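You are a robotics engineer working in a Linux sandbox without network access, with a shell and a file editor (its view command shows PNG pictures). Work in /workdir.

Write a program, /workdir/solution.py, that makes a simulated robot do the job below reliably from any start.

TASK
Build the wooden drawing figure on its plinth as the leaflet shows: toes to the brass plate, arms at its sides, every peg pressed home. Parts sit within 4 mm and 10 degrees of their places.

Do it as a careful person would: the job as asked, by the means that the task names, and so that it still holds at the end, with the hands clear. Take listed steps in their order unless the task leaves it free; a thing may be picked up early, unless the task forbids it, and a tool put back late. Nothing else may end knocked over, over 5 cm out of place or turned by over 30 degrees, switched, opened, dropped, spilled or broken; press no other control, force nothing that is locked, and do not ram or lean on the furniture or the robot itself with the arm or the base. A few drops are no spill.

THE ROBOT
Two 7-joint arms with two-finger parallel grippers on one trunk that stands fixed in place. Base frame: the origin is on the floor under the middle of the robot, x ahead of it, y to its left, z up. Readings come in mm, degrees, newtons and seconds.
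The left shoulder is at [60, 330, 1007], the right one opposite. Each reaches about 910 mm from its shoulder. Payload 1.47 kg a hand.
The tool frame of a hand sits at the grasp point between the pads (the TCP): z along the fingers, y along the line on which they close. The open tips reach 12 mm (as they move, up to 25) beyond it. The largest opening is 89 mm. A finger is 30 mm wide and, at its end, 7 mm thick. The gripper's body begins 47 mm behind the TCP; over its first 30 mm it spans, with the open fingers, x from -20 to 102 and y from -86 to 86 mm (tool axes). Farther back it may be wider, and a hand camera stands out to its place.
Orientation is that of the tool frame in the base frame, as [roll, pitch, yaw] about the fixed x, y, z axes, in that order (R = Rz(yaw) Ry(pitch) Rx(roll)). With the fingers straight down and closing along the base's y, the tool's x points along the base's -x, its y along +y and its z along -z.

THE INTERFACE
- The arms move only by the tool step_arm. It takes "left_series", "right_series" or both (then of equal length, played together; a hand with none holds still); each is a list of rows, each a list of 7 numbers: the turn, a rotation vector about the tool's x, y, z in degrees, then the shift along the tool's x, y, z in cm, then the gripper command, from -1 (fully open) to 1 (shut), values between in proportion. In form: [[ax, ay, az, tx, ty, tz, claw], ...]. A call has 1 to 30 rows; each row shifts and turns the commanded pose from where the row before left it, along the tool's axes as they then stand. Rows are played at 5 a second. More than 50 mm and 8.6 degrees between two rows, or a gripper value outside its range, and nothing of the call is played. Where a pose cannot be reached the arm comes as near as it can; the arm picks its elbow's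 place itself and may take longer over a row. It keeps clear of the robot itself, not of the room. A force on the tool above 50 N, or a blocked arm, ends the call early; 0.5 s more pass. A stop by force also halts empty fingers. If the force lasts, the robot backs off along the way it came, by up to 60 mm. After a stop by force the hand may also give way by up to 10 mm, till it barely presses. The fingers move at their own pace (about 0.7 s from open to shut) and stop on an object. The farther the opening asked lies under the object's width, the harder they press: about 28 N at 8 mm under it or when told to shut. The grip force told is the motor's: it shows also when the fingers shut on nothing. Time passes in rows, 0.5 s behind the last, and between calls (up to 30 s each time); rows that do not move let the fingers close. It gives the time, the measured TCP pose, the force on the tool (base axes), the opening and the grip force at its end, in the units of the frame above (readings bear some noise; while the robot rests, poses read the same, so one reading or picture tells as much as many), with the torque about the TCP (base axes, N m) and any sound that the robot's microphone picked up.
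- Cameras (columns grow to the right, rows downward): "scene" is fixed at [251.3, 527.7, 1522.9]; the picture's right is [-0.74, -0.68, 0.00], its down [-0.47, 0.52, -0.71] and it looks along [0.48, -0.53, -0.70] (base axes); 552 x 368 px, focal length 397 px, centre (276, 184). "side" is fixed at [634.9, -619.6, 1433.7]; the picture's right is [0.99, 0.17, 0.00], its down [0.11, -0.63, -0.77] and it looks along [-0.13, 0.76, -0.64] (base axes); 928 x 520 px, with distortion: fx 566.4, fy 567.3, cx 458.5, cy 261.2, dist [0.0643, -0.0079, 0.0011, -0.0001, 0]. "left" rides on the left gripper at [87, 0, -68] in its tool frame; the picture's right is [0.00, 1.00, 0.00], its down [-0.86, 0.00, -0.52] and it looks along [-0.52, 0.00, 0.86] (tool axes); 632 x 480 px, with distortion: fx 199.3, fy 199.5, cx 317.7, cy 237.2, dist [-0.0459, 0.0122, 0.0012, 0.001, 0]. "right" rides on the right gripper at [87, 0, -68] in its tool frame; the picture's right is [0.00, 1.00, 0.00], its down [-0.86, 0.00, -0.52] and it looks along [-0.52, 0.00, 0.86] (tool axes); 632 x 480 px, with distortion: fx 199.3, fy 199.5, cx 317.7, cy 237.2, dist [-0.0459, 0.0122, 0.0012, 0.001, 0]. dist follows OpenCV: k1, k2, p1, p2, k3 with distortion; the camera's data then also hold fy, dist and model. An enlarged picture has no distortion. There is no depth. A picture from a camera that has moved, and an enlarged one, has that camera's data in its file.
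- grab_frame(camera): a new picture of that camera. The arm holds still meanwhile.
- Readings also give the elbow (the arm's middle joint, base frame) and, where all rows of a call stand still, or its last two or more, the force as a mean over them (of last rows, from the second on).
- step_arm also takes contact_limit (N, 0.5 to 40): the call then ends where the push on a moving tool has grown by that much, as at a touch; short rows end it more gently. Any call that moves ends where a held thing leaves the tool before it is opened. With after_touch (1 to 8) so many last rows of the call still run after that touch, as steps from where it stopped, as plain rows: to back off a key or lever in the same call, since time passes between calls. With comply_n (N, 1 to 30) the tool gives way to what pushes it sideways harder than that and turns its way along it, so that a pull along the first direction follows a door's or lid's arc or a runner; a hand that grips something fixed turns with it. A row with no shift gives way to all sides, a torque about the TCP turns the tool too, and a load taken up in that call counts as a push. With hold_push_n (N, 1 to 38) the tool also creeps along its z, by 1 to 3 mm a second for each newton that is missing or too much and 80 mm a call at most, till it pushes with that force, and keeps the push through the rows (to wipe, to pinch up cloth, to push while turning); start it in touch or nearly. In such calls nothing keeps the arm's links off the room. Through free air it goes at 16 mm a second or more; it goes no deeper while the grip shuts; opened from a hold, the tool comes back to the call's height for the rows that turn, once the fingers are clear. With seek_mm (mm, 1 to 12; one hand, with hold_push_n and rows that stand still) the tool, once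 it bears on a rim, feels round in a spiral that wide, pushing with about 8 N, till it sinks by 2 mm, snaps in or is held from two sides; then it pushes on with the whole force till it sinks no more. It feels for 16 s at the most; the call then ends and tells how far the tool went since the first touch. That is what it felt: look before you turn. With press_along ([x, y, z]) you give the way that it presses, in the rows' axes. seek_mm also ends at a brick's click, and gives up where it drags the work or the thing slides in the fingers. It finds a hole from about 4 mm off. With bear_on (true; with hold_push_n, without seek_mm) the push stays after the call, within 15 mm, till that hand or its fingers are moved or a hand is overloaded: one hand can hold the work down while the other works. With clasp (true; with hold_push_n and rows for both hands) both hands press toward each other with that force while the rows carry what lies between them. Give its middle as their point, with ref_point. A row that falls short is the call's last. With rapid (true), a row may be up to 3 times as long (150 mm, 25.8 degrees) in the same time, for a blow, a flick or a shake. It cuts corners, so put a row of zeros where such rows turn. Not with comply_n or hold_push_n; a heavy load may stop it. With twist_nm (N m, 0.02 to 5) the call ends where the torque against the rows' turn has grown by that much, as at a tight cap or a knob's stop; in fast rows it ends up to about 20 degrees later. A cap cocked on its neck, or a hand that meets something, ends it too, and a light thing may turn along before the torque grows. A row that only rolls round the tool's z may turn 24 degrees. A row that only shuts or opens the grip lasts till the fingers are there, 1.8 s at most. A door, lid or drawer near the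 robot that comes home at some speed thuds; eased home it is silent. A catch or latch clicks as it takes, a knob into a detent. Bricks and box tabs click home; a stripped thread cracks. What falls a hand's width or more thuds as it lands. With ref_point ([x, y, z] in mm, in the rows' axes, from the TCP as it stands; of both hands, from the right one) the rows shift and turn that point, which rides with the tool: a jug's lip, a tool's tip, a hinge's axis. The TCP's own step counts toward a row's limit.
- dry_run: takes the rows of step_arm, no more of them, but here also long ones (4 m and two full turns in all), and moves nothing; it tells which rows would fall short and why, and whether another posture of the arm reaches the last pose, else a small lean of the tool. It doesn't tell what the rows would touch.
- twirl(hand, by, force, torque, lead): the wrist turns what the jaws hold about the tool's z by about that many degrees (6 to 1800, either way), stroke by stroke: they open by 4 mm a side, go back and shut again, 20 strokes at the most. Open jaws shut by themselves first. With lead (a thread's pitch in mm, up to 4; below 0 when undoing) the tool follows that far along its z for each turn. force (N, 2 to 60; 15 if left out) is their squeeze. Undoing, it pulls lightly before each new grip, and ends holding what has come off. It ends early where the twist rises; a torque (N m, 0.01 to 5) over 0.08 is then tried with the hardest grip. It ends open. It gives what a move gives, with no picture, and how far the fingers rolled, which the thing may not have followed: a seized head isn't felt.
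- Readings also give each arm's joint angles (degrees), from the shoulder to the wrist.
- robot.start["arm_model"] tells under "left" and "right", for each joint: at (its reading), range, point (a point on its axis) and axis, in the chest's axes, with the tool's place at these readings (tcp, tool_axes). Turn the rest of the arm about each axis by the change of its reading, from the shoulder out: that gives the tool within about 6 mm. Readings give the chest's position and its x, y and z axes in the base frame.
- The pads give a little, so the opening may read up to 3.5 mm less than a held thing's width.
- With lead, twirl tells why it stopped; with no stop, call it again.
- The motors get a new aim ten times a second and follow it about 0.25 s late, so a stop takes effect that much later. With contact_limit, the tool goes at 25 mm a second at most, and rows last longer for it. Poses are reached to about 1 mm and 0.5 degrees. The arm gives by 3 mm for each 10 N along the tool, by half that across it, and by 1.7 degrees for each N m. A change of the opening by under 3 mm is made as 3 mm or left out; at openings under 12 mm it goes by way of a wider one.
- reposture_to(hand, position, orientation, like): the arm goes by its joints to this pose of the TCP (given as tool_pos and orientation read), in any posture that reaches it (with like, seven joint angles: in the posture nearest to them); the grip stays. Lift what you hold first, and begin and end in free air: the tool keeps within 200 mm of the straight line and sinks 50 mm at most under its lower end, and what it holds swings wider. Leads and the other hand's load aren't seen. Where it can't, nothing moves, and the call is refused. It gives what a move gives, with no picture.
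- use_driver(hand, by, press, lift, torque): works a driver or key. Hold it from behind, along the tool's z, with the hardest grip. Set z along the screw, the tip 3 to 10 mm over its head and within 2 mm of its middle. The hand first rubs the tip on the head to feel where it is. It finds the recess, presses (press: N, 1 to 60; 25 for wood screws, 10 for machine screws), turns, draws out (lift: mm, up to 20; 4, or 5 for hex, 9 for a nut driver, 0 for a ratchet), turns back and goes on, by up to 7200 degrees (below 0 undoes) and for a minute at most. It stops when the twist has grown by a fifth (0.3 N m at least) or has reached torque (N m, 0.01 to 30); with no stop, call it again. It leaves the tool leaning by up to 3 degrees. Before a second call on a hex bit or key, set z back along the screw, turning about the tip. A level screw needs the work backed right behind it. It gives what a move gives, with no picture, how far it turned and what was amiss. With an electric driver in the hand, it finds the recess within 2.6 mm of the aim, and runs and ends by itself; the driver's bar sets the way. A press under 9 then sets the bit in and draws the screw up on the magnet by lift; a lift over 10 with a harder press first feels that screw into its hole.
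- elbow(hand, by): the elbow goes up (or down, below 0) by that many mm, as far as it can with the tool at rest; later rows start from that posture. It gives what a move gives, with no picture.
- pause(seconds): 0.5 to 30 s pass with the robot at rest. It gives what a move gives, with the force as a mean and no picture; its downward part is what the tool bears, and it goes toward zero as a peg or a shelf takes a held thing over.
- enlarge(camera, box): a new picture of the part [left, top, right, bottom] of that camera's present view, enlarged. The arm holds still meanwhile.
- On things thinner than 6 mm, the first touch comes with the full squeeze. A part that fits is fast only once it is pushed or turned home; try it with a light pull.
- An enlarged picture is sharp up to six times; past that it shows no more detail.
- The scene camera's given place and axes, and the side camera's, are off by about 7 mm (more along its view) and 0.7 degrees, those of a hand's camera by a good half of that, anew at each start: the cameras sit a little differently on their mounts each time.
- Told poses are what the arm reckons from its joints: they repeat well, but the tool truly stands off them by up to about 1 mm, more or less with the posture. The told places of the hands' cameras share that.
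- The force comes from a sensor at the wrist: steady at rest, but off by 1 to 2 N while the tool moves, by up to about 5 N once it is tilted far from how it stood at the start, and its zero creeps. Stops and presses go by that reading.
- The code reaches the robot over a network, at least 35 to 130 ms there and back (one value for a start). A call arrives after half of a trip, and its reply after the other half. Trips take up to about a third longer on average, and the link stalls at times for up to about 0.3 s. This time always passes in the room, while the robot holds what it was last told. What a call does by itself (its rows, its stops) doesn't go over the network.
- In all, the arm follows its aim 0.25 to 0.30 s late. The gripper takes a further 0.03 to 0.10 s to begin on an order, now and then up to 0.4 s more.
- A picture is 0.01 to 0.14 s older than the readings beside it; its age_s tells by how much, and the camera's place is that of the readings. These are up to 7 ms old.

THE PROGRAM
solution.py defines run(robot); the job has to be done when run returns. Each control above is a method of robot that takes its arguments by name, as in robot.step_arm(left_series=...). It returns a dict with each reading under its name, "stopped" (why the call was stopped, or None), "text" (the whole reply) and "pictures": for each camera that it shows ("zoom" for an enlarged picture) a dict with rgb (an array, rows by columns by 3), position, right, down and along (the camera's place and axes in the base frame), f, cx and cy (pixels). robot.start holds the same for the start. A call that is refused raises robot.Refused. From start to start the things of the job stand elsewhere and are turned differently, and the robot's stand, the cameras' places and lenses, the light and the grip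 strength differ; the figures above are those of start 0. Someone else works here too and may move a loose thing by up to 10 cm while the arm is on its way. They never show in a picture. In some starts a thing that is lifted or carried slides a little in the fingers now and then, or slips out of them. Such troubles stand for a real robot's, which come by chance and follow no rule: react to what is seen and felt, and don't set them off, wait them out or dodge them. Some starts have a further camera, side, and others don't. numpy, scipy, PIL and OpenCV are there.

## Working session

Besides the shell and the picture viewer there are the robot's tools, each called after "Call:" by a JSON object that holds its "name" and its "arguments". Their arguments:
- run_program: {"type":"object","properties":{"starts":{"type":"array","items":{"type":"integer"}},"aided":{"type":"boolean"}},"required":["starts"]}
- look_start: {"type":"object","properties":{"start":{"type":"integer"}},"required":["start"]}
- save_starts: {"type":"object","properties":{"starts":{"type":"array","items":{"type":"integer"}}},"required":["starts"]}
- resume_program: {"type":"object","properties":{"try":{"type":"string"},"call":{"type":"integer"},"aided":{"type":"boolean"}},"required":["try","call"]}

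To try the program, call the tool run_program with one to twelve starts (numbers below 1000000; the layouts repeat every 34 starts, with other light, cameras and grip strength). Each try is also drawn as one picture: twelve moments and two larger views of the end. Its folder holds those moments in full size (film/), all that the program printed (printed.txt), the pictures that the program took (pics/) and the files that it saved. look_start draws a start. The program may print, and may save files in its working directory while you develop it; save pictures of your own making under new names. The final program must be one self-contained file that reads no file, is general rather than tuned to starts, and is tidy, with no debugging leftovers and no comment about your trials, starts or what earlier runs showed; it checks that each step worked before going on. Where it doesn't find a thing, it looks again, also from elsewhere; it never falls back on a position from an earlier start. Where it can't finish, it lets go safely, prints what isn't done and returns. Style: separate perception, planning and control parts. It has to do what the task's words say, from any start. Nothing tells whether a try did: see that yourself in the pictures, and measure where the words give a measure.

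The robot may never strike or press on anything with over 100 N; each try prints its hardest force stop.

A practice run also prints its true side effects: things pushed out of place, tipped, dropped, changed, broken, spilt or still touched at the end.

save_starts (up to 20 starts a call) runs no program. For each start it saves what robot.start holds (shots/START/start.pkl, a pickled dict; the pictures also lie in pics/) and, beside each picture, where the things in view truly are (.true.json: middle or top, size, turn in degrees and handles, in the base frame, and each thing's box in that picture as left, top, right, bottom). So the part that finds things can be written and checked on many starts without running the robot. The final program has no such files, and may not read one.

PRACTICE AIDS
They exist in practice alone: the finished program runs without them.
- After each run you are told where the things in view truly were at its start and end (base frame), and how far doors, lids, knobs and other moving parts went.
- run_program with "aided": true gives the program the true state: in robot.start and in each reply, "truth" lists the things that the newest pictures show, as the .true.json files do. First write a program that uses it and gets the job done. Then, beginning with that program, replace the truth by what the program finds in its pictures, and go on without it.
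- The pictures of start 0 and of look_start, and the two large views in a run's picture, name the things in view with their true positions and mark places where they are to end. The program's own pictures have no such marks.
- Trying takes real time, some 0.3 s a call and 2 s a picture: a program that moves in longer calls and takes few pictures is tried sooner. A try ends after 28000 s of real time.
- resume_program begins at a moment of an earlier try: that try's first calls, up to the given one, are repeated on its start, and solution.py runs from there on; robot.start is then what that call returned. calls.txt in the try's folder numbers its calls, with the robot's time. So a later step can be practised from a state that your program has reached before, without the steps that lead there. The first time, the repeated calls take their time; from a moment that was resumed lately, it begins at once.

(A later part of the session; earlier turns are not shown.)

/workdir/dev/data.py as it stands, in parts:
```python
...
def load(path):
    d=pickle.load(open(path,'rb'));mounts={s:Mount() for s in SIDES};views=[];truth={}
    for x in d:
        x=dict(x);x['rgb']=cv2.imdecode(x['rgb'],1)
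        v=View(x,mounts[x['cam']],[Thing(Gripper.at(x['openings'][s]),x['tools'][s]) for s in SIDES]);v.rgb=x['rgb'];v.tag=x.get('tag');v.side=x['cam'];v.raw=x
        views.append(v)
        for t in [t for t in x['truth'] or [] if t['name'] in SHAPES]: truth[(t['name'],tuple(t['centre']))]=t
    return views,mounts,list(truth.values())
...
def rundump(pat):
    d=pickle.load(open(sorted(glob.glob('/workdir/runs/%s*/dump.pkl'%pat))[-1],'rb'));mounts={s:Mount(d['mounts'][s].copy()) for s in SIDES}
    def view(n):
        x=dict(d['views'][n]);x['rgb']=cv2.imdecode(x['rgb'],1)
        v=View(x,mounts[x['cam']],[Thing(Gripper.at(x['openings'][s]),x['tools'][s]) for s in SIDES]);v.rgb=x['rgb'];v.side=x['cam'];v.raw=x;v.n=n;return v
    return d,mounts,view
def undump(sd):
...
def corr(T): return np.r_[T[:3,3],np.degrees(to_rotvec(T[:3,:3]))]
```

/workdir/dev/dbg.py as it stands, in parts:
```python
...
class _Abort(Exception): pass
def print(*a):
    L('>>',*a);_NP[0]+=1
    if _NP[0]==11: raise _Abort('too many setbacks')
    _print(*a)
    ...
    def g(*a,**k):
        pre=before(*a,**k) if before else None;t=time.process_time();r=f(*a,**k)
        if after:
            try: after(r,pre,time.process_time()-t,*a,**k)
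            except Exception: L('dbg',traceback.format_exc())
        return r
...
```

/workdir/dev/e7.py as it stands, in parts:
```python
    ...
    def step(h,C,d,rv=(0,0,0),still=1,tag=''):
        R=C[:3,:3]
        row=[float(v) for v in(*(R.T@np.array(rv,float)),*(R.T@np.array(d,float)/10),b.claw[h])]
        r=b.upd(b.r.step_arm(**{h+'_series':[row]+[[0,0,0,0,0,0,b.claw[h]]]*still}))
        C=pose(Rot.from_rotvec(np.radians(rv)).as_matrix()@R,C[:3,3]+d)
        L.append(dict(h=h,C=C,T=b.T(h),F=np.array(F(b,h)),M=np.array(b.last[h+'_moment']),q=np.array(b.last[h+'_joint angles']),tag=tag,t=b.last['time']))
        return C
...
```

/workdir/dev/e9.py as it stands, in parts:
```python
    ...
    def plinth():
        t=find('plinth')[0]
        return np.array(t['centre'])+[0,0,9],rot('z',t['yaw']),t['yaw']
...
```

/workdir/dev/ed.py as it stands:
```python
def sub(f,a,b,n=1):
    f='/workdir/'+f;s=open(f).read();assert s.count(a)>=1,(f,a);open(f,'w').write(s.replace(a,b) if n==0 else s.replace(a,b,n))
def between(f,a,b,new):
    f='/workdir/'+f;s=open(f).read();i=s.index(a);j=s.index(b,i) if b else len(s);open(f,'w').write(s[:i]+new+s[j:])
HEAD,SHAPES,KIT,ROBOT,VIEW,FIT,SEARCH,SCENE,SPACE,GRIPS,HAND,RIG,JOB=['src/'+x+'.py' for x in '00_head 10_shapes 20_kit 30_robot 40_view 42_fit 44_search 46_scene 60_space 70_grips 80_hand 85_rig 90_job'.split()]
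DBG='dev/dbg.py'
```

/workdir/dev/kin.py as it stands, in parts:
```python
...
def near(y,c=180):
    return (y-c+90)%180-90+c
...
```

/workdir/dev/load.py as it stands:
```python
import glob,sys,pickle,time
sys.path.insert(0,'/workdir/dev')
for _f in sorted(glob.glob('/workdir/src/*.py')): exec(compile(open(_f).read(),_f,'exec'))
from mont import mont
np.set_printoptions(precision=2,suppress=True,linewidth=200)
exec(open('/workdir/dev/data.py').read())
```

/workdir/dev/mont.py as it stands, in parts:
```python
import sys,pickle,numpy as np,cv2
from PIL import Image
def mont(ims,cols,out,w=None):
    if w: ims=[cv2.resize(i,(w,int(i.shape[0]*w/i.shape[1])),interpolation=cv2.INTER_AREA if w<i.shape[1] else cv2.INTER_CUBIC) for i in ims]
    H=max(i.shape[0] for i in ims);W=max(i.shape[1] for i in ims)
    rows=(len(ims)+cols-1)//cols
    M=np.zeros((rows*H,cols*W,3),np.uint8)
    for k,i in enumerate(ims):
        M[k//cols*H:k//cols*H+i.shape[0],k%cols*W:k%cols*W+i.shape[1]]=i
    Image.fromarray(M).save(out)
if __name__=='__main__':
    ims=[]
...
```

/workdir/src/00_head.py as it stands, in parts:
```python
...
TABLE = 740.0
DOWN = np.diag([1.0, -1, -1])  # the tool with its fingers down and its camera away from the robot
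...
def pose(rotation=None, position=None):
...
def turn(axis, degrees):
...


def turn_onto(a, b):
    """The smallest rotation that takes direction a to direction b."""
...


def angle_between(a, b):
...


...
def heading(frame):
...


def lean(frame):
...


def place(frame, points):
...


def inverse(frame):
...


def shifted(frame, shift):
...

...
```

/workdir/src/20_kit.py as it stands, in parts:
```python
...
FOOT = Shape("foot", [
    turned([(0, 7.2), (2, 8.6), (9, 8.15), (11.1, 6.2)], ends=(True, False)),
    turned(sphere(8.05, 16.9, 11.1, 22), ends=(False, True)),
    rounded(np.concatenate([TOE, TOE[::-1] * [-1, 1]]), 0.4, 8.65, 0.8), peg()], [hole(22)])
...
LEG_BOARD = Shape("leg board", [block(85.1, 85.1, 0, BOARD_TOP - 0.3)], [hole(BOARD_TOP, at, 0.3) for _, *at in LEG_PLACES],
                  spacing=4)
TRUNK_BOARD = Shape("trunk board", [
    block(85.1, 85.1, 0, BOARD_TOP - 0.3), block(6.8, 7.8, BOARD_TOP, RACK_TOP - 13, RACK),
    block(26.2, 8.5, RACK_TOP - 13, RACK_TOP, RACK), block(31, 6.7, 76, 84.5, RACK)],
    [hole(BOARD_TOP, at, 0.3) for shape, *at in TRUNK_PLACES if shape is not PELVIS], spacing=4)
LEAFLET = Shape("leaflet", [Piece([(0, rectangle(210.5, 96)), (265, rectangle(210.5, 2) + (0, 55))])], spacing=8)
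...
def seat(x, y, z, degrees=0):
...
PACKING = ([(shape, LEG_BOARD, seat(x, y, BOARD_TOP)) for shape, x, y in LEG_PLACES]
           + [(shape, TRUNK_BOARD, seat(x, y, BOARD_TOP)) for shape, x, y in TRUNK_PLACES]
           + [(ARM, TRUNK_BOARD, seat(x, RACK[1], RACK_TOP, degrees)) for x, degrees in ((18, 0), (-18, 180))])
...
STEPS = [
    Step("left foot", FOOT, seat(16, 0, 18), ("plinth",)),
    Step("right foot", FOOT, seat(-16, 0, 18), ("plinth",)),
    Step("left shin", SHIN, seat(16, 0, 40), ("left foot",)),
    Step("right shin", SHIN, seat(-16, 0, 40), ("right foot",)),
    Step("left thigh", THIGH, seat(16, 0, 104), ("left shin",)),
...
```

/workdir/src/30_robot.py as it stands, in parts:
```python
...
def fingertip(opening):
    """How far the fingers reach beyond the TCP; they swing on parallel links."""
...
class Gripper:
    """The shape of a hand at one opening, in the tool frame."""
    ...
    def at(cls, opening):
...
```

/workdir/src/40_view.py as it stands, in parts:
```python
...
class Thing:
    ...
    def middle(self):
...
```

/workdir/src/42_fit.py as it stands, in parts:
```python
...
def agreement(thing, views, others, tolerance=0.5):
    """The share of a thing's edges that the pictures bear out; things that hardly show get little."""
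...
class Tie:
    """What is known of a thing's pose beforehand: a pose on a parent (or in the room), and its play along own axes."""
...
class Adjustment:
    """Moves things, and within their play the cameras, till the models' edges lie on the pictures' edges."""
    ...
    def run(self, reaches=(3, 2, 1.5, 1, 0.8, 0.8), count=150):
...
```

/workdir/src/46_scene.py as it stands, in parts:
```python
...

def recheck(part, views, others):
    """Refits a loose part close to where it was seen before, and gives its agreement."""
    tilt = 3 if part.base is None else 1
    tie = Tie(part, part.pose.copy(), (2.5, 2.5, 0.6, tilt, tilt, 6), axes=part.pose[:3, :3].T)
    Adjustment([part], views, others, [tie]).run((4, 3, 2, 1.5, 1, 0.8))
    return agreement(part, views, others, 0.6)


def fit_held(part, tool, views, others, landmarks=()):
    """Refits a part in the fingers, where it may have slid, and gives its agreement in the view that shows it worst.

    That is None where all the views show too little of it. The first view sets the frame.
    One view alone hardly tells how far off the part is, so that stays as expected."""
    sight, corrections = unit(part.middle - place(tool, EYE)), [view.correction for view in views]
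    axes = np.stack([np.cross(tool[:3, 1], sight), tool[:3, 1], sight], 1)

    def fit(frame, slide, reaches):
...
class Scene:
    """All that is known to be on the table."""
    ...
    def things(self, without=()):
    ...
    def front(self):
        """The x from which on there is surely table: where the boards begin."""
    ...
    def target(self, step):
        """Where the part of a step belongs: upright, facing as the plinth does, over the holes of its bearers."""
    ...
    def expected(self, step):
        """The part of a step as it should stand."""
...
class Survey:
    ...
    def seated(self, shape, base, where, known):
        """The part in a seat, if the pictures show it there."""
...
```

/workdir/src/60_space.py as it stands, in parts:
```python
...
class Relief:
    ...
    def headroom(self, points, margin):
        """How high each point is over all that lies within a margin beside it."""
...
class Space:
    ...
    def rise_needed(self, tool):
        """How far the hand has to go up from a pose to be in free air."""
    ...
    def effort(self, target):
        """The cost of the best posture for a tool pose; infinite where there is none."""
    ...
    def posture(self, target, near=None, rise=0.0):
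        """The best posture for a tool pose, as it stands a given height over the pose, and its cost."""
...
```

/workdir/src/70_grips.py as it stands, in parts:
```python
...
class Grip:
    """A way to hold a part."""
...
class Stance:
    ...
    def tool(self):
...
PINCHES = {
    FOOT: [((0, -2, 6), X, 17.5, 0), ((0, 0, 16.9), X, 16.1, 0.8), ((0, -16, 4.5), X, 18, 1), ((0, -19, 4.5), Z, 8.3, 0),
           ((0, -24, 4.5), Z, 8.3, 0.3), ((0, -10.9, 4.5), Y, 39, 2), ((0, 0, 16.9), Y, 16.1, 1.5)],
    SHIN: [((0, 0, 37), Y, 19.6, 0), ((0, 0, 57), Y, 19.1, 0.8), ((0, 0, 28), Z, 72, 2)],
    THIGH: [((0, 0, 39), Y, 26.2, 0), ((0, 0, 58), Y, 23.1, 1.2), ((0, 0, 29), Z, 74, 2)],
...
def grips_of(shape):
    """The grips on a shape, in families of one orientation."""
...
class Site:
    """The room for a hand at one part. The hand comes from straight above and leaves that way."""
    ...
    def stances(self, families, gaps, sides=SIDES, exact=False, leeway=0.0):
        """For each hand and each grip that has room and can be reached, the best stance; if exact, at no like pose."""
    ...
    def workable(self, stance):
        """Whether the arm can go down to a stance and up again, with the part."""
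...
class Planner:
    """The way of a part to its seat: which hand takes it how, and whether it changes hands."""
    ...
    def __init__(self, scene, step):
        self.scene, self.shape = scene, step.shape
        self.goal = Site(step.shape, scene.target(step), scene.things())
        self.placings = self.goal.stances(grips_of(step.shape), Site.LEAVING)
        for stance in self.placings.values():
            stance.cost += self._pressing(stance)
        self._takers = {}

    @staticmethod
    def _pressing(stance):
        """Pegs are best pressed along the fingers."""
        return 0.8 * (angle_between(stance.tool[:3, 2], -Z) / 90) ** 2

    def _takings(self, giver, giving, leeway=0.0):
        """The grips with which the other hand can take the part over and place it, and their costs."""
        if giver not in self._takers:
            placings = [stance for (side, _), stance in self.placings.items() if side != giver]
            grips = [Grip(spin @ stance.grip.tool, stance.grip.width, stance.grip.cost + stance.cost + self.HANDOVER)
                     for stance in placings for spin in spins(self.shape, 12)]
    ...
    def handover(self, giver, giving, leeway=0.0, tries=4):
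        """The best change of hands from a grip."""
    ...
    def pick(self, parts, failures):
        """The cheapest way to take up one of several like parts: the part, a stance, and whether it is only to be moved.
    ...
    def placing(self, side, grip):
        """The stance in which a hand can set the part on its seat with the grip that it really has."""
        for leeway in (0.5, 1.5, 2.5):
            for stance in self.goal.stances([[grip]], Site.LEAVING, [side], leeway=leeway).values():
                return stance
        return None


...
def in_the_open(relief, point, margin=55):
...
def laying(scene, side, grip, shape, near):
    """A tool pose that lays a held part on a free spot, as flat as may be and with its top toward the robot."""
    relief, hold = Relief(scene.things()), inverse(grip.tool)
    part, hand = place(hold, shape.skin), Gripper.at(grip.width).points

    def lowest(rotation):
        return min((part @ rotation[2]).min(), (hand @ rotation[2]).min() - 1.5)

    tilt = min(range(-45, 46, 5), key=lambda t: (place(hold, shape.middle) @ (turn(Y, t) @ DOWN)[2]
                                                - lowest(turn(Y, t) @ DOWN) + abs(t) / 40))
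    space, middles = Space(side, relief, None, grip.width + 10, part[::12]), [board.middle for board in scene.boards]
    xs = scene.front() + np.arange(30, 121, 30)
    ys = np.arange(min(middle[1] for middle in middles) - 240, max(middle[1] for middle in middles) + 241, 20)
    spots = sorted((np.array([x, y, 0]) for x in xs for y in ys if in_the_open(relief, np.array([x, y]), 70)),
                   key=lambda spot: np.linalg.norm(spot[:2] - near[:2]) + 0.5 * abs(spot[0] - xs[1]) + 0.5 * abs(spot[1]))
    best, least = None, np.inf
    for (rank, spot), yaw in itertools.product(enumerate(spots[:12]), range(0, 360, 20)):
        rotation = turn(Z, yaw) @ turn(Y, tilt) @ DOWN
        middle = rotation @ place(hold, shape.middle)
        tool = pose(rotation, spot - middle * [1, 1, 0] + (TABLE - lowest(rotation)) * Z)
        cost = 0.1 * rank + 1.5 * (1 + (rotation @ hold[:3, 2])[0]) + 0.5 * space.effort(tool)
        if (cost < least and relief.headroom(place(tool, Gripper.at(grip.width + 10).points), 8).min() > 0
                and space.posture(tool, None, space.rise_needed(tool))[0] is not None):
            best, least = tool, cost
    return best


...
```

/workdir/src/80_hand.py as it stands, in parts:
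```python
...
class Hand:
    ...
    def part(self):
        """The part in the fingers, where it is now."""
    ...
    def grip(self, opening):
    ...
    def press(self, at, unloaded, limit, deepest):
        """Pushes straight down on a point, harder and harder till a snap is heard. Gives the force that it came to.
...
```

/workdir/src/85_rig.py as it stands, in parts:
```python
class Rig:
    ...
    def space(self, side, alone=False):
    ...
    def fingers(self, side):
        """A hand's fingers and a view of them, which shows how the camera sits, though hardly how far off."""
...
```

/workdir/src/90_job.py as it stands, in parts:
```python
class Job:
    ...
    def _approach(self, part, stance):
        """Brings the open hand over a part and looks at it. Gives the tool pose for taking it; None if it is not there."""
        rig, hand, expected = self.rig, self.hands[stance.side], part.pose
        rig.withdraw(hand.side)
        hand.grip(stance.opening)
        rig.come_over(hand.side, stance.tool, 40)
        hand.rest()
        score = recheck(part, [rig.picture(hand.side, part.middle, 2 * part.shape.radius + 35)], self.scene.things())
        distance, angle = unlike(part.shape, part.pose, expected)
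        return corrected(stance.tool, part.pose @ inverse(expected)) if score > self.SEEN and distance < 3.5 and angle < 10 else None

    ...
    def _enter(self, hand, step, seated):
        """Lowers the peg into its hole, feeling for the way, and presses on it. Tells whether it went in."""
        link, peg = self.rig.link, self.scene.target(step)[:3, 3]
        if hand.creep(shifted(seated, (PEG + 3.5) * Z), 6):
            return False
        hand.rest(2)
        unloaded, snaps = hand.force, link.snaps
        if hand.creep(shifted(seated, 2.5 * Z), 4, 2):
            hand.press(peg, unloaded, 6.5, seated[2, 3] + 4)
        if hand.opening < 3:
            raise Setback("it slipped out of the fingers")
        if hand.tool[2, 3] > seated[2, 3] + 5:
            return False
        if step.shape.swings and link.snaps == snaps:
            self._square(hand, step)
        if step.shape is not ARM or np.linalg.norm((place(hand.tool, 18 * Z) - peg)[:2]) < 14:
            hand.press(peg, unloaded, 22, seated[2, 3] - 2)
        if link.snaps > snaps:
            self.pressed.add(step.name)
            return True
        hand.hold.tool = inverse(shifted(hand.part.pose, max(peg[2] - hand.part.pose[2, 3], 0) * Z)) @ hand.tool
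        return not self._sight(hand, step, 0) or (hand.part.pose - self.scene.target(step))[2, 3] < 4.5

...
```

View /tmp/o.png

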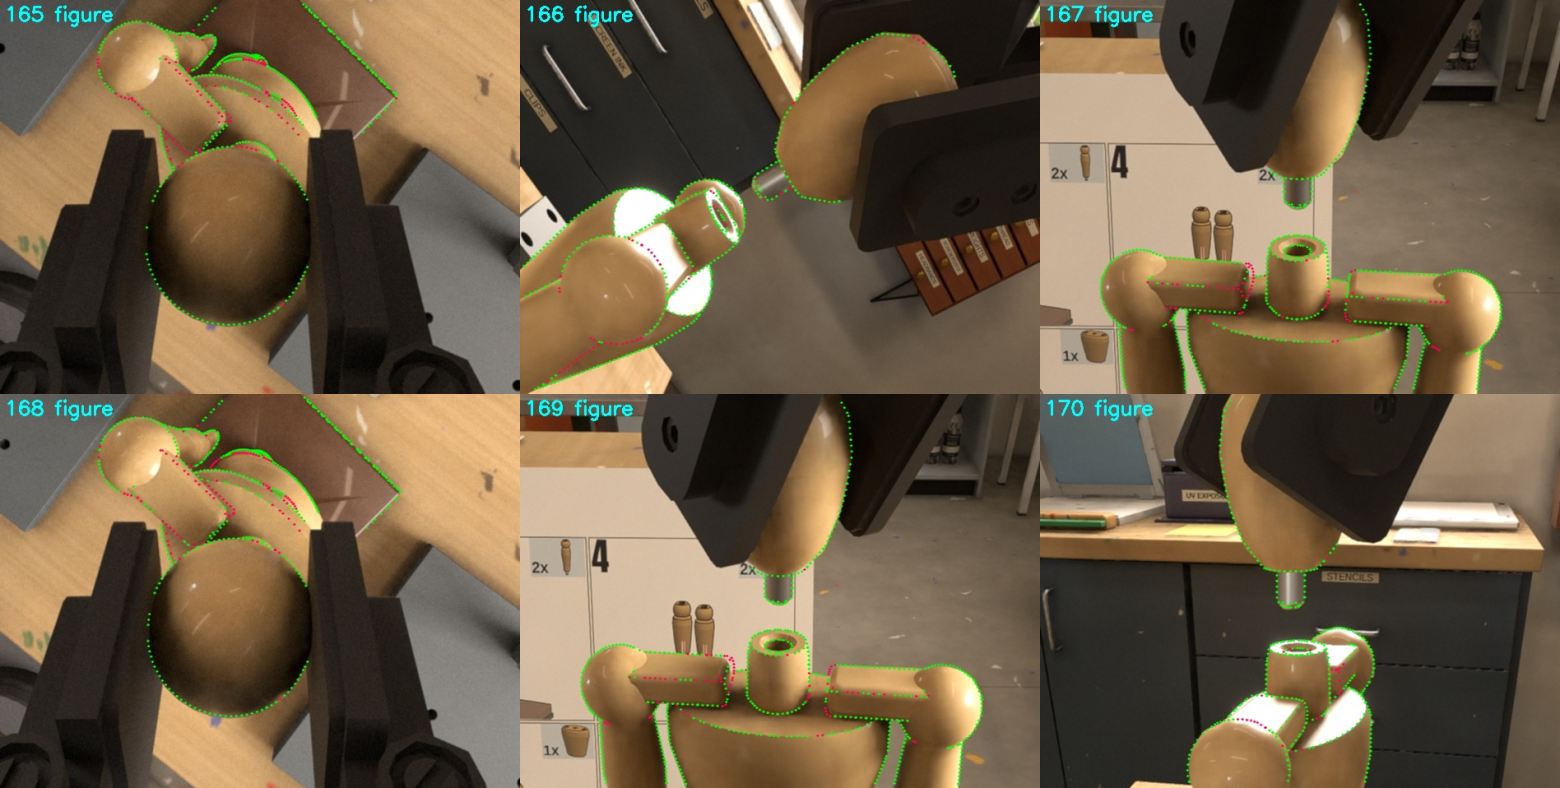

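```bash
cd /workdir; grep -h "press \|creep.*STOP\|pressed\|DONE" runs/027*/log.txt | tail -22 | cut -c1-150; cat > /tmp/a.py <<'EOF'
exec(open('/workdir/dev/load.py').read())
d,mounts,view=rundump('037_start21')
ev=[e for e in d['events'] if e[0]=='plan' and e[1]=='foot']
for e in ev[3:6]:
    sc=undump(e[2]);step=[s for s in STEPS if s.name=='left foot'][0]
    P=Planner(sc,step);part=[p for p in sc.loose if p.shape is FOOT][0]
    print('part',part.middle.round(),'z',part.pose[:3,2].round(2),'toe',(-part.pose[:3,1]).round(2),'placings',len(P.placings),{(s,g.pinch,g.width) for s,g in P.placings})
    site=Site(FOOT,part.pose,sc.things([part]));st=sorted(site.stances(grips_of(FOOT),Site.TAKING).values(),key=lambda s:s.cost+s.grip.cost)
    print(len(st))
    rows=[(s.cost+s.grip.cost+P._takings(s.side,s.grip)[1].min(initial=np.inf),s) for s in st]
    for c,s in sorted(rows,key=lambda r:r[0])[:8]: print('  %.1f'%c,'%.1f'%s.cost,s.side,s.grip.pinch,s.grip.width,s.tool[:3,2].round(2),s.tool[:3,0].round(2),site.workable(s),np.isfinite(c) and P.handover(s.side,s.grip) is not None)
EOF
python3 /tmp/a.py
```

```text
 328 press True 3.2:1 3.1:5 3.1:9 3.0:13 1.9:16* 2.0:0 lat 0.7 off [ 0.  -0.3]
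 330 >> right thigh: pressed home
 397 press True 3.7:2 3.7:6 3.6:8 3.5:12 3.4:15 2.2:17* 2.2:-4 lat 0.7 off [-0.1 -0. ]
 400 >> left thigh: pressed home
 471 press False 1.9:2 1.8:8 1.8:12 1.8:17 1.4:21 -4.9:18 -4.8:1 lat 1.9 off [ 0.2 -0.6]
 481 >> pelvis: pressed home
 530 press True 3.3:2 3.2:5 3.1:9 2.9:12 2.8:15 1.9:18* 2.0:1 lat 0.6 off [ 0.4 -0.7]
 532 >> waist ball: pressed home
 581 press True 3.8:2 3.6:5 3.6:8 3.3:11 3.2:14 3.1:17 2.2:20* 2.5:0 lat 0.4 off [ 0.3 -0.6]
 583 >> chest: pressed home
 630 press True 3.5:1 3.4:2 3.3:6 3.1:10 2.9:13 1.8:16* 1.9:1 lat 0.5 off [0.2 0.1]
 633 >> neck: pressed home
 710 press True 4.4:2 4.2:6 4.0:10 3.8:14 3.2:17 2.4:20* 3.1:2 lat 1.5 off [ 0.3 -0.3]
 712 >> right arm: pressed home
 798 press True 5.1:5 5.0:9 4.7:13 4.6:16 3.8:19* 4.2:1 lat 1.2 off [-0.9 -0.2]
 800 >> left arm: pressed home
 847 creep right [-0.1  0.9  5.2] F [-0.2  0.   1.3] STOP
 851 press False 2.4:5 1.8:8 0.0:11 0.1:2 lat 0.3 off [0.5 0.4]
 856 press True 6.4:8 6.0:12 1.6:12* 1.8:2 lat 0.9 off [0.6 0.3]
 858 >> head: pressed home
part [650. 453. 749.] z [-0.98 -0.21 -0.04] toe [ 0.21 -0.98  0.04] placings 82 {('left', (0, 0, 16.9), 16.1), ('right', (0, 0, 16.9), 16.1)}
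89
  inf 0.5 left (0, -24, 4.5) 8.3 [ 0.04 -0.03 -1.  ] [-0.21  0.98 -0.04] True False
  inf 0.5 left (0, -24, 4.5) 8.3 [ 0.04 -0.03 -1.  ] [ 0.21 -0.98  0.04] True False
  inf 1.6 left (0, -24, 4.5) 8.3 [ 0.04 -0.03 -1.  ] [-0.21  0.98 -0.04] True False
  inf 1.6 left (0, -24, 4.5) 8.3 [ 0.04 -0.03 -1.  ] [ 0.21 -0.98  0.04] True False
  inf 0.5 left (0, -19, 4.5) 8.3 [ 0.04 -0.03 -1.  ] [-0.21  0.98 -0.04] True False
  inf 0.5 left (0, -19, 4.5) 8.3 [ 0.04 -0.03 -1.  ] [ 0.21 -0.98  0.04] True False
  inf 0.4 left (0, -24, 4.5) 8.3 [ 0.04 -0.03 -1.  ] [-0.21  0.98 -0.04] True False
  inf 0.4 left (0, -24, 4.5) 8.3 [ 0.04 -0.03 -1.  ] [ 0.21 -0.98  0.04] True False
part [648. 451. 749.] z [-1.    0.   -0.04] toe [-0.   -1.    0.05] placings 82 {('left', (0, 0, 16.9), 16.1), ('right', (0, 0, 16.9), 16.1)}
86
  inf 0.4 left (0, -24, 4.5) 8.3 [ 0.04 -0.05 -1.  ] [ 0.    1.   -0.05] True False
  inf 0.4 left (0, -24, 4.5) 8.3 [ 0.04 -0.05 -1.  ] [-0.   -1.    0.05] True False
  inf 1.5 left (0, -24, 4.5) 8.3 [ 0.04 -0.05 -1.  ] [ 0.    1.   -0.05] True False
  inf 1.5 left (0, -24, 4.5) 8.3 [ 0.04 -0.05 -1.  ] [-0.   -1.    0.05] True False
  inf 0.4 left (0, -19, 4.5) 8.3 [ 0.04 -0.05 -1.  ] [ 0.    1.   -0.05] True False
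  inf 0.4 left (0, -19, 4.5) 8.3 [ 0.04 -0.05 -1.  ] [-0.   -1.    0.05] True False
  inf 0.4 left (0, -24, 4.5) 8.3 [ 0.04 -0.05 -1.  ] [ 0.    1.   -0.05] True False
  inf 0.4 left (0, -24, 4.5) 8.3 [ 0.04 -0.05 -1.  ] [-0.   -1.    0.05] True False
part [651. 424. 750.] z [ 0.03 -0.99 -0.1 ] toe [-1.   -0.04  0.06] placings 89 {('left', (0, 0, 16.9), 16.1), ('right', (0, 0, 16.9), 16.1)}
84
  13.1 0.5 left (0, -24, 4.5) 8.3 [-0.06  0.09 -0.99] [ 1.    0.04 -0.06] True True
  13.8 0.5 left (0, -19, 4.5) 8.3 [-0.06  0.09 -0.99] [ 1.    0.04 -0.06] True True
  13.9 0.4 left (0, -24, 4.5) 8.3 [-0.06  0.09 -0.99] [ 1.    0.04 -0.06] True True
  14.1 0.4 left (0, -24, 4.5) 8.3 [-0.06  0.09 -0.99] [ 1.    0.04 -0.06] True True
  14.1 1.5 left (0, -24, 4.5) 8.3 [-0.06  0.09 -0.99] [-1.   -0.04  0.06] True True
  14.2 1.5 left (0, -24, 4.5) 8.3 [-0.06  0.09 -0.99] [ 1.    0.04 -0.06] True True
  14.7 0.4 left (0, -19, 4.5) 8.3 [-0.06  0.09 -0.99] [ 1.    0.04 -0.06] True True
  14.8 1.5 left (0, -19, 4.5) 8.3 [-0.06  0.09 -0.99] [-1.   -0.04  0.06] True True
```

```bash
cd /workdir; cat dev/ly.py; cat dev/p1.py; ls shots | wc -l; sed -n 21,50p src/30_robot.py
```

```text
import json,glob
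for s in range(34):
    T={}
    for f in glob.glob(f'shots/{s}/pics/*.true.json'):
        for t in json.load(open(f))['things']: T[(t['name'],tuple(t['centre']))]=t
    pl=[t for t in T.values() if 'plinth' in t['name']]
    o=f"{s:2d} P{[int(x) for x in pl[0]['centre'][:2]]}{int(pl[0]['yaw'])} " if pl else f'{s} '
    for t in T.values():
        if t['name'] in('figure leaflet',): continue
        if t.get('tilt',0)>8: o+=' %s:%d(%d,%d,%d)'%(t['name'].replace('wooden ','')[:4],t['tilt'],*[t['centre'][0],t['centre'][1],t['centre'][2]-740])
    print(o.replace(', ',','))
exec(open('dev/load.py').read())
S=pickle.load(open('dev/scenes.pkl','rb'));BY={s.name:s for s in SHAPES.values()}
def scene_of(L):
    T=[Thing(BY[n],p) for n,p,_ in L];f=lambda s:[t for t in T if t.shape is s]
    sc=Scene(f(PLINTH)[0],f(LEG_BOARD)+f(TRUNK_BOARD),None)
    lb=f(LEG_BOARD)[0];sc.leaflet=Thing(LEAFLET,seat(lb.pose[0,3]+220,lb.pose[1,3]-5,TABLE,-90))
    sc.loose=[t for t in T if t.shape not in BASES and t.shape is not LEAFLET];return sc
if __name__=='__main__':
  for k in list(S)[int(sys.argv[1]):int(sys.argv[2])]:
    sc=scene_of(S[k]);o=k[-13:-11]+' '
    for st in STEPS:
        t0=time.time();parts=[t for t in sc.loose if t.shape is st.shape]
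        if parts:
            P=Planner(sc,st);t1=time.time();part,s,mv=P.pick(parts,[])
            if mv:
                T=laying(Scene.__new__(Scene) if 0 else sc,s.side,s.grip,part.shape,part.middle);o+='| MOVE %.0f w%.0f '%(P.note[0],s.grip.width)
                if T is None: o+='nowhere '
                else: part.pose=T@inverse(s.grip.tool);P=Planner(sc,st);part,s,mv=P.pick([part],[]);o+=str(T[:2,3].astype(int))+'again'*mv
            if part is None: o+='| %s NONE %d '%(st.shape.name[:4],len(P.placings));part=parts[0]
            elif lean(part.pose)>8 or P.note[0]>6: o+='| %s%s %s%s %.0f w%.0f t%.0f (%.0fs) '%(st.shape.name[:4],'*' if lean(part.pose)>8 else '',s.side[0],'' if P.note[1] else 'H',P.note[0],s.grip.width,angle_between(s.tool[:3,2],-Z),time.time()-t0)
            sc.loose.remove(part)
        sc.figure[st.name]=Thing(st.shape,sc.plinth.pose@st.seat,sc.plinth,st.seat)
    print(o,flush=True)
34
class Gripper:
    """The shape of a hand at one opening, in the tool frame."""

    def __init__(self, opening):
        pad, tip = opening / 2, fingertip(opening)
        corner = [np.interp(opening, (0, 20, 40, 60, FULL_OPENING), values)
                  for values in ((53, 61, 69, 77, 86), (-39, -42, -48, -55, -67))]
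        plate = [(x, y, z) for x, z in ((15.5, tip - 38), (15.5, tip - 2), (13.5, tip)) for y in (pad, pad + 7)]
        backing = list(itertools.product([8], (pad + 7, pad + 13.5), (tip - 45, tip - 9)))
        inner = [(15, y + dy, z + dz) for y, z in ((pad + 11.5, tip - 45), (20, -75)) for dy, dz in oval(8, 8, 8)]
        outer = [(7, *point) for point in ((pad + 13.5, tip - 33), corner, (corner[0], corner[1] - 14), (35, -90))]
        self.fingers = [Hull(np.concatenate([np.array(points) * [1, sign, 1], np.array(points) * [-1, sign, 1]]))
                        for points in (plate, backing, inner, outer) for sign in (1, -1)]
        self.hulls = self.fingers + self.palm()
        self.middle, self.radius = np.array([15.0, 0, -85]), 135
        self.points = np.concatenate([hull.skin(4 if n < 4 else 7) for n, hull in enumerate(self.fingers)]
                                     + [self.palm_points()])
        self.coarse = self.points[np.unique(np.round(self.points / 22), axis=0, return_index=True)[1]]

    @staticmethod
    @functools.cache
    def palm():
        body = [(x, y, z) for xs, z in (((-20, 30), -47), ((-37, 37), -150)) for x in xs for y in (-52, 52)]
        strut = [(x + d, y, z + d) for x, z in ((36, -120), (92, -90)) for d in (-7, 7) for y in (-8, 8)]
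        return [Hull(body), Hull.box((-56, -30), (-25, 25), (-121, -80)), Hull(strut + [(30, 0, -128)]),
                Hull([(92 + dx, y, -82 + dz) for dx, dz in oval(21, 21, 8) for y in (-16, 16)]),
                Hull([(*point, z) for point in oval(42, 42, 10) for z in (-150, -200)])]

    @classmethod
    @functools.cache
```

```bash
cd /workdir; cat > /tmp/e.py <<'EOF'
exec(open('/workdir/dev/ed.py').read())
sub(GRIPS,'''    FOOT: [((0, -2, 6), X, 17.5, 0), ((0, 0, 16.9), X, 16.1, 0.8), ((0, -16, 4.5), X, 18, 1), ((0, -19, 4.5), Z, 8.3, 0),
           ((0, -24, 4.5), Z, 8.3, 0.3), ((0, -10.9, 4.5), Y, 39, 2), ((0, 0, 16.9), Y, 16.1, 1.5)],
''','''    FOOT: [((0, -2, 6), X, 17.5, 0), ((0, 0, 16.9), X, 16.1, 0.8), ((0, -16, 6.5), X, 18, 1), ((0, -19, 4.5), Z, 8.3, 0),
           ((0, -24, 4.5), Z, 8.3, 0.3), ((0, -10.9, 6.5), Y, 39, 2), ((0, 0, 16.9), Y, 16.1, 1.5), ((0, 0, 7), Z, 30, 1)],
''')
sub(GRIPS,'''        for leeway in (0.5, 1.5, 2.5):
            for stance in self.goal.stances([[grip]], Site.LEAVING, [side], leeway=leeway).values():
                return stance
        return None
''','''        grip = centred(grip, self.shape)
        for leeway in (0.5, 1.5, 2.5):
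            for stance in self.goal.stances([[grip]], {**Site.LEAVING, 9: 1}, [side], leeway=leeway).values():
                return stance
        return None


def centred(grip, shape):
    """A measured grip with the pads lying against the part."""
    x, y, z = place(inverse(grip.tool), shape.skin).T
    between = y[(np.abs(x) < 15) & (z < fingertip(grip.width) + 1)]
    if len(between) == 0:
        return grip
    return Grip(grip.tool @ pose(None, (between.max() + between.min()) / 2 * Y), max(grip.width, np.ptp(between)))
''')
sub(GRIPS,'''    spots = sorted((np.array([x, y, 0]) for x in xs for y in ys if in_the_open(relief, np.array([x, y]), 70)),
                   key=lambda spot: np.linalg.norm(spot[:2] - near[:2]) + 0.5 * abs(spot[0] - xs[1]) + 0.5 * abs(spot[1]))
    best, least = None, np.inf
    for (rank, spot), yaw in itertools.product(enumerate(spots[:12]), range(0, 360, 20)):
        rotation = turn(Z, yaw) @ turn(Y, tilt) @ DOWN
        middle = rotation @ place(hold, shape.middle)
        tool = pose(rotation, spot - middle * [1, 1, 0] + (TABLE - lowest(rotation)) * Z)
        cost = 0.1 * rank + 1.5 * (1 + (rotation @ hold[:3, 2])[0]) + 0.5 * space.effort(tool)
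        if (cost < least and relief.headroom(place(tool, Gripper.at(grip.width + 10).points), 8).min() > 0
                and space.posture(tool, None, space.rise_needed(tool))[0] is not None):
            best, least = tool, cost
    return best
''','''    spots = sorted(((np.hypot(x - near[0], y - near[1]) + 0.5 * abs(x - xs[1]) + 0.5 * abs(y)) / 100, x, y)
                   for x in xs for y in ys if in_the_open(relief, np.array([x, y]), 70))
    best, least = None, np.inf
    for (way, x, y), yaw in itertools.product(spots, range(0, 360, 20)):
        rotation = turn(Z, yaw) @ turn(Y, tilt) @ DOWN
        middle = rotation @ place(hold, shape.middle)
        tool = pose(rotation, (x - middle[0], y - middle[1], TABLE - lowest(rotation)))
        cost = way + 1.5 * (1 + (rotation @ hold[:3, 2])[0])
        cost += 0.5 * space.effort(tool) if cost < least else 0
        if (cost < least and relief.headroom(place(tool, np.vstack([part, Gripper.at(grip.width + 10).points])), 8).min() > -0.1
                and space.posture(tool, None, space.rise_needed(tool))[0] is not None):
            best, least = tool, cost
    return best
''')
sub(JOB,'''            hand.press(peg, unloaded, 6.5, seated[2, 3] + 4)
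''','''            hand.press(peg, unloaded, 6.5 if step.shape.swings else 12, seated[2, 3] + 4)
''')
sub(JOB,"distance < 3.5 and angle < 10","distance < 5 and angle < 10")
between(SCENE,'def recheck(part, views, others):','def fit_held(','''def recheck(part, views, others):
    """Refits a loose part close to where it was seen before, and gives its agreement."""
    tilt, covers, trials = 3 if part.base is None else 1, [thing for thing in others if thing is not part], []
    for shift in (0 * X, 4 * X, -4 * X, 4 * Y, -4 * Y):
        trial = Thing(part.shape, shifted(part.pose, shift))
        tie = Tie(trial, trial.pose, (2.5, 2.5, 0.6, tilt, tilt, 6), axes=part.pose[:3, :3].T)
        Adjustment([trial], views, covers, [tie]).run((4, 3, 2, 1.5, 1, 0.8))
        trials.append((agreement(trial, views, covers, 0.6), trial.pose))
        if trials[0][0] > 0.65:
            break
    score, part.pose = max(trials, key=lambda trial: trial[0] + 0.05 * (trial is trials[0]))
    return score


''')
EOF
python3 /tmp/e.py; cat > dev/p5.py <<'EOF'
# planner coverage: one part lying in the open, for each layout
exec(open('/workdir/dev/load.py').read())
import json,time
def layout(s):
    T={}
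    for f in glob.glob(f'/workdir/shots/{s}/pics/*.true.json'):
        for t in json.load(open(f))['things']: T[t['name']]=t
    def th(n):
        t=T[n];return Thing(SHAPES[n],seat(t['centre'][0],t['centre'][1],TABLE,t['yaw']))
    lb,tb,pl=th('leg board'),th('trunk board'),th('figure plinth')
    sc=Scene(pl,[lb,tb],Thing(LEAFLET,seat(lb.pose[0,3]+220,lb.pose[1,3]-5,TABLE,-90)))
    for shape,base,where in PACKING:
        b=lb if base is LEG_BOARD else tb;sc.loose.append(Thing(shape,b.pose@where,b,where))
    return sc
def upto(sc,k):
    for st in STEPS[:k]:
        sc.loose.remove([p for p in sc.loose if p.shape is st.shape][0]);sc.figure[st.name]=sc.expected(st)
def resting(shape):
    H=ConvexHull(shape.corners);out=[]
    com=shape.middle
    eq=H.equations;d=-(eq[:,:3]@com+eq[:,3])
    for i in np.argsort(d):
        n=eq[i,:3];p=com+d[i]*n
        if (eq[:,:3]@p+eq[:,3]).max()<0.02 and all(angle_between(n,m)>25 and (shape.symmetry or abs(angle_between(n,Z)-angle_between(m,Z))>20) for m in out): out.append(n)
    return out
def lying(shape,n,x,y,yaw):
    R=turn(Z,yaw)@turn_onto(n,-Z);low=(shape.corners@R[2]).min();m=R@shape.middle
    return Thing(shape,pose(R,(x-m[0],y-m[1],TABLE-low)))
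def attempt(sc,st,part):
    o='';t0=time.time()
    for n in range(3):
        P=Planner(sc,st);_,s,mv=P.pick([part],[])
        if s is None: return o+'NONE'
        if not mv: return o+'%s%s%.0f/w%.0f'%(s.side[0],'' if P.note[1] else 'H',P.note[0],s.grip.width)
        sc.loose.remove(part);T=laying(sc,s.side,s.grip,part.shape,part.middle);sc.loose.append(part)
        if T is None: return o+'NOWHERE'
        part.pose=T@inverse(s.grip.tool);o+='M'
    return o+'LOOP'
if __name__=='__main__':
    rng=np.random.default_rng(1)
    for s in eval(sys.argv[1]):
        o='%2d '%s
        for k in eval(sys.argv[2]):
            st=STEPS[k];sc=layout(s);first=sc.target(STEPS[0])[0,3]>sc.target(STEPS[1])[0,3]
            if k in(1,3,5) and not first: STEPS[k-1],STEPS[k]=STEPS[k],STEPS[k-1]
            st=STEPS[k];upto(sc,k)
            if k in(1,3,5) and not first: STEPS[k-1],STEPS[k]=STEPS[k],STEPS[k-1]
            sc.loose=[p for p in sc.loose if p.shape is not st.shape]
            ns=[n for n in resting(st.shape) if len(sys.argv)<4 or abs(n[2])<.3]
            b=sc.boards[0 if k<6 else 1];y=b.middle[1]+(165 if k<6 else -175)
            for n in ns:
                part=lying(st.shape,n,sc.front()+60,y,rng.uniform(0,360));sc.loose.append(part)
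                o+=' %s@%.0f:%s'%(st.shape.name[:4],lean(part.pose),attempt(sc,st,part));sc.loose.remove(part)
        print(o,'%.0f'%heading(sc.plinth.pose),flush=True)
EOF
(python3 dev/p5.py 'range(0,34,2)' '[1]' side > /tmp/a.txt 2>&1 & python3 dev/p5.py 'range(1,34,2)' '[1]' side > /tmp/b.txt 2>&1; wait); paste /tmp/a.txt /tmp/b.txt
```

```text
Traceback (most recent call last):	Traceback (most recent call last):
  File "/workdir/dev/p5.py", line 44, in <module>	  File "/workdir/dev/p5.py", line 44, in <module>
    st=STEPS[k];sc=layout(s);first=sc.target(STEPS[0])[0,3]>sc.target(STEPS[1])[0,3]	    st=STEPS[k];sc=layout(s);first=sc.target(STEPS[0])[0,3]>sc.target(STEPS[1])[0,3]
  File "/workdir/dev/p5.py", line 10, in layout	  File "/workdir/dev/p5.py", line 10, in layout
    lb,tb,pl=th('leg board'),th('trunk board'),th('figure plinth')	    lb,tb,pl=th('leg board'),th('trunk board'),th('figure plinth')
  File "/workdir/dev/p5.py", line 9, in th	  File "/workdir/dev/p5.py", line 9, in th
    t=T[n];return Thing(SHAPES[n],seat(t['centre'][0],t['centre'][1],TABLE,t['yaw']))	    t=T[n];return Thing(SHAPES[n],seat(t['centre'][0],t['centre'][1],TABLE,t['yaw']))
KeyError: 'leg board'	KeyError: 'leg board'
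```

```bash
cd /workdir; python3 - <<'EOF'
s=open('dev/p5.py').read()
s=s.replace("""T[t['name']]=t
""","""T[t['name']]=t;A[tuple(t['centre'])]=t
""").replace("    T={}\n","    T={};A={}\n").replace("""    lb,tb,pl=th('leg board'),th('trunk board'),th('figure plinth')
""","""    arms=[t for t in A.values() if t['name']=='wooden arm'];yaw=[t['yaw'] for t in arms if t['yaw']<0][0];c=np.mean([t['centre'] for t in arms],0)-turn(Z,yaw)@(0,66.2,0)
    pl=th('figure plinth');tb=Thing(TRUNK_BOARD,seat(c[0],c[1],TABLE,yaw));lb=Thing(LEG_BOARD,seat(615 if c[0]<635 else 665,c[1]+380,TABLE,-90))
""")
open('dev/p5.py','w').write(s)
EOF
time (python3 dev/p5.py 'range(0,34,2)' '[1]' side > /tmp/a.txt 2>&1 & python3 dev/p5.py 'range(1,34,2)' '[1]' side > /tmp/b.txt 2>&1; wait); paste /tmp/a.txt /tmp/b.txt
```

```text
 0  foot@92:lH13/w8 foot@92:lH13/w8 foot@90:lH13/w18 -86	 1  foot@92:lH12/w8 foot@92:lH12/w8 foot@90:l5/w16 27
 2  foot@92:lH12/w8 foot@92:lH12/w8 foot@90:l10/w16 -103	 3  foot@92:lH12/w8 foot@92:lH12/w8 foot@90:l5/w16 86
 4  foot@92:lH12/w8 foot@92:lH12/w8 foot@90:lH13/w18 -102	 5  foot@92:lH13/w8 foot@92:lH13/w8 foot@90:lH14/w18 -95
 6  foot@92:lH13/w8 foot@92:lH13/w8 foot@90:MMMLOOP -92	 7  foot@92:lH13/w8 foot@92:lH13/w8 foot@90:Ml9/w16 -86
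 8  foot@92:lH13/w8 foot@92:lH13/w8 foot@90:lH14/w18 -88	 9  foot@92:lH13/w8 foot@92:lH13/w8 foot@90:lH13/w18 16
10  foot@92:lH13/w8 foot@92:lH13/w8 foot@90:lH13/w18 -122	11  foot@92:lH13/w8 foot@92:lH13/w8 foot@90:lH14/w18 -87
12  foot@92:lH13/w8 foot@92:lH13/w8 foot@90:MlH14/w18 -159	13  foot@92:lH12/w8 foot@92:lH12/w8 foot@90:l9/w16 152
14  foot@92:lH13/w8 foot@92:lH13/w8 foot@90:lH13/w18 -165	15  foot@92:lH13/w8 foot@92:lH13/w8 foot@90:lH14/w18 1
16  foot@92:lH14/w8 foot@92:lH13/w8 foot@90:l5/w16 -2	17  foot@92:lH12/w8 foot@92:lH12/w8 foot@90:l5/w16 102
18  foot@92:lH12/w8 foot@92:lH12/w8 foot@90:r7/w16 -122	19  foot@92:lH13/w8 foot@92:lH13/w8 foot@90:MlH14/w30 -93
20  foot@92:lH12/w8 foot@92:lH12/w8 foot@90:MlH14/w30 -100	21  foot@92:lH13/w8 foot@92:lH13/w8 foot@90:l7/w16 -174
22  foot@92:lH13/w8 foot@92:lH13/w8 foot@90:MlH14/w30 -87	23  foot@92:lH13/w8 foot@92:lH13/w8 foot@90:MlH14/w30 -88
24  foot@92:lH12/w8 foot@92:lH12/w8 foot@90:l4/w16 -11	25  foot@92:lH12/w8 foot@92:lH12/w8 foot@90:lH13/w18 -152
26  foot@92:lH13/w8 foot@92:lH13/w8 foot@90:MlH14/w30 -97	27  foot@92:lH13/w8 foot@92:lH13/w8 foot@90:MlH14/w30 -83
28  foot@92:lH12/w8 foot@92:lH12/w8 foot@90:l5/w16 161	29  foot@92:lH13/w8 foot@92:lH13/w8 foot@90:r9/w16 -88
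30  foot@92:lH13/w8 foot@92:lH13/w8 foot@90:l9/w16 -89	31  foot@92:lH13/w8 foot@92:lH13/w8 foot@90:lH14/w18 -87
32  foot@92:lH12/w8 foot@92:lH12/w8 foot@90:l5/w16 9	33  foot@92:lH13/w8 foot@92:lH13/w8 foot@90:MlH14/w30 -86
real	0m58.578s
user	1m50.006s
sys	0m3.035s
```

```bash
cd /workdir; cat > /tmp/a.py <<'EOF'
exec(open('/workdir/dev/load.py').read())
import collections
d,mounts,view=rundump('037_start21')
ev=[e for e in d['events'] if e[0]=='plan' and e[1]=='foot']
for e in ev[3:6:2]:
    sc=undump(e[2]);step=[s for s in STEPS if s.name=='left foot'][0]
    print(corr(inverse(sc.plinth.pose@STEPS[1].seat)@sc.figure['right foot'].pose).round(1))
    P=Planner(sc,step);part=[p for p in sc.loose if p.shape is FOOT][0]
    C=collections.defaultdict(set)
    for (s,g),st in P.placings.items(): C[s,g.pinch,g.width,int(np.argmax(abs(g.tool[:3,1])))].add(round(float(np.degrees(np.arctan2(g.tool[0,2]+g.tool[1,2],-g.tool[2,2])))))
    for k,v in C.items(): print('   ',k,sorted(v))
    site=Site(FOOT,part.pose,sc.things([part]));st=sorted(site.stances(grips_of(FOOT),Site.TAKING).values(),key=lambda s:s.cost+s.grip.cost)
    print(collections.Counter((s.side,s.grip.pinch,s.grip.width) for s in st))
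    rows=[(s.cost+s.grip.cost+P._takings(s.side,s.grip)[1].min(initial=np.inf),s) for s in st]
    for c,s in sorted(rows,key=lambda r:r[0])[:4]: print('  %.1f'%c,'%.1f'%s.cost,s.side,s.grip.pinch,s.grip.width,s.tool[:3,2].round(2),s.tool[:3,0].round(2),site.workable(s),np.isfinite(c) and P.handover(s.side,s.grip) is not None)
EOF
python3 /tmp/a.py
```

```text
[ 0.5 -0.   0.5  1.5  0.7  2.4]
    ('left', (0, -16, 6.5), 18, 0) [-30, -15, 0, 45]
    ('right', (0, -16, 6.5), 18, 0) [-30, -15, 0]
    ('left', (0, -10.9, 6.5), 39, 1) [-45, -30, 0, 15]
    ('right', (0, -10.9, 6.5), 39, 1) [-45, -30, 0]
    ('left', (0, 0, 16.9), 16.1, 1) [-75, -60, -30, -15, 0, 15]
    ('right', (0, 0, 16.9), 16.1, 1) [-75, -60, -30, -15, 0]
Counter({('left', (0, 0, 7), 30): 44, ('left', (0, -10.9, 6.5), 39): 42, ('left', (0, -24, 4.5), 8.3): 29, ('left', (0, -19, 4.5), 8.3): 14, ('left', (0, 0, 16.9), 16.1): 4})
  16.2 0.6 left (0, 0, 7) 30 [ 0.04 -0.03 -1.  ] [-0.21  0.98 -0.04] True True
  16.4 1.4 left (0, 0, 7) 30 [ 0.04 -0.03 -1.  ] [-0.21  0.98 -0.04] True True
  inf 0.5 left (0, -24, 4.5) 8.3 [ 0.04 -0.03 -1.  ] [-0.21  0.98 -0.04] True False
  inf 0.5 left (0, -24, 4.5) 8.3 [ 0.04 -0.03 -1.  ] [ 0.21 -0.98  0.04] True False
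[-0.   0.1  0.5  0.3  0.3  2.8]
    ('left', (0, 0, 16.9), 16.1, 0) [-15, 0, 60]
    ('right', (0, 0, 16.9), 16.1, 0) [-15, 0]
    ('left', (0, -16, 6.5), 18, 0) [-30, -15, 0, 45]
    ('right', (0, -16, 6.5), 18, 0) [-30, -15, 0]
    ('left', (0, -10.9, 6.5), 39, 1) [-45, -30, -15, 0, 15]
    ('right', (0, -10.9, 6.5), 39, 1) [-45, -30, -15, 0]
    ('left', (0, 0, 16.9), 16.1, 1) [-75, -60, -30, -15, 0, 15]
    ('right', (0, 0, 16.9), 16.1, 1) [-75, -60, -30, -15, 0]
Counter({('left', (0, -10.9, 6.5), 39): 37, ('left', (0, -24, 4.5), 8.3): 33, ('left', (0, 0, 7), 30): 23, ('left', (0, -19, 4.5), 8.3): 13, ('left', (0, 0, 16.9), 16.1): 1})
  13.1 0.5 left (0, -24, 4.5) 8.3 [-0.06  0.09 -0.99] [ 1.    0.04 -0.06] True True
  13.8 0.5 left (0, -19, 4.5) 8.3 [-0.06  0.09 -0.99] [ 1.    0.04 -0.06] True True
  13.9 0.4 left (0, -24, 4.5) 8.3 [-0.06  0.09 -0.99] [ 1.    0.04 -0.06] True True
  14.1 0.4 left (0, -24, 4.5) 8.3 [-0.06  0.09 -0.99] [ 1.    0.04 -0.06] True True
```

```bash
cd /workdir; cat > /tmp/e.py <<'EOF'
exec(open('/workdir/dev/ed.py').read())
sub(GRIPS,'''        self.placings = self.goal.stances(grips_of(step.shape), Site.LEAVING)
        for stance in self.placings.values():
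            stance.cost += self._pressing(stance)
        self._takers = {}

    @staticmethod
    def _pressing(stance):
        """Pegs are best pressed along the fingers."""
        return 0.8 * (angle_between(stance.tool[:3, 2], -Z) / 90) ** 2
''','''        self._takers = {}

    @functools.cached_property
    def placings(self):
        """The stances at the seat. A tight fit costs more, and pegs are best pressed along the fingers."""
        found = {}
        for leeway, cost in ((0.8, 3), (0, 0)):
            for key, stance in self.goal.stances(grips_of(self.shape), Site.LEAVING, leeway=leeway).items():
                stance.cost += cost + 0.8 * (angle_between(stance.tool[:3, 2], -Z) / 90) ** 2
                found[key] = stance
        return found
''')
EOF
python3 /tmp/e.py; time (python3 dev/p5.py '[0,3,6,9,12]' '[0,1,3,5,6,7,8,9,10,11,12]' > /tmp/a.txt 2>&1 & python3 dev/p5.py '[15,18,21,27,30]' '[0,1,3,5,6,7,8,9,10,11,12]' > /tmp/b.txt 2>&1; wait); cat /tmp/a.txt /tmp/b.txt
```

```text
Still running in the background as job /tmp/bash_jobs.1000/f57170f0e9bf (pid 7381).
```

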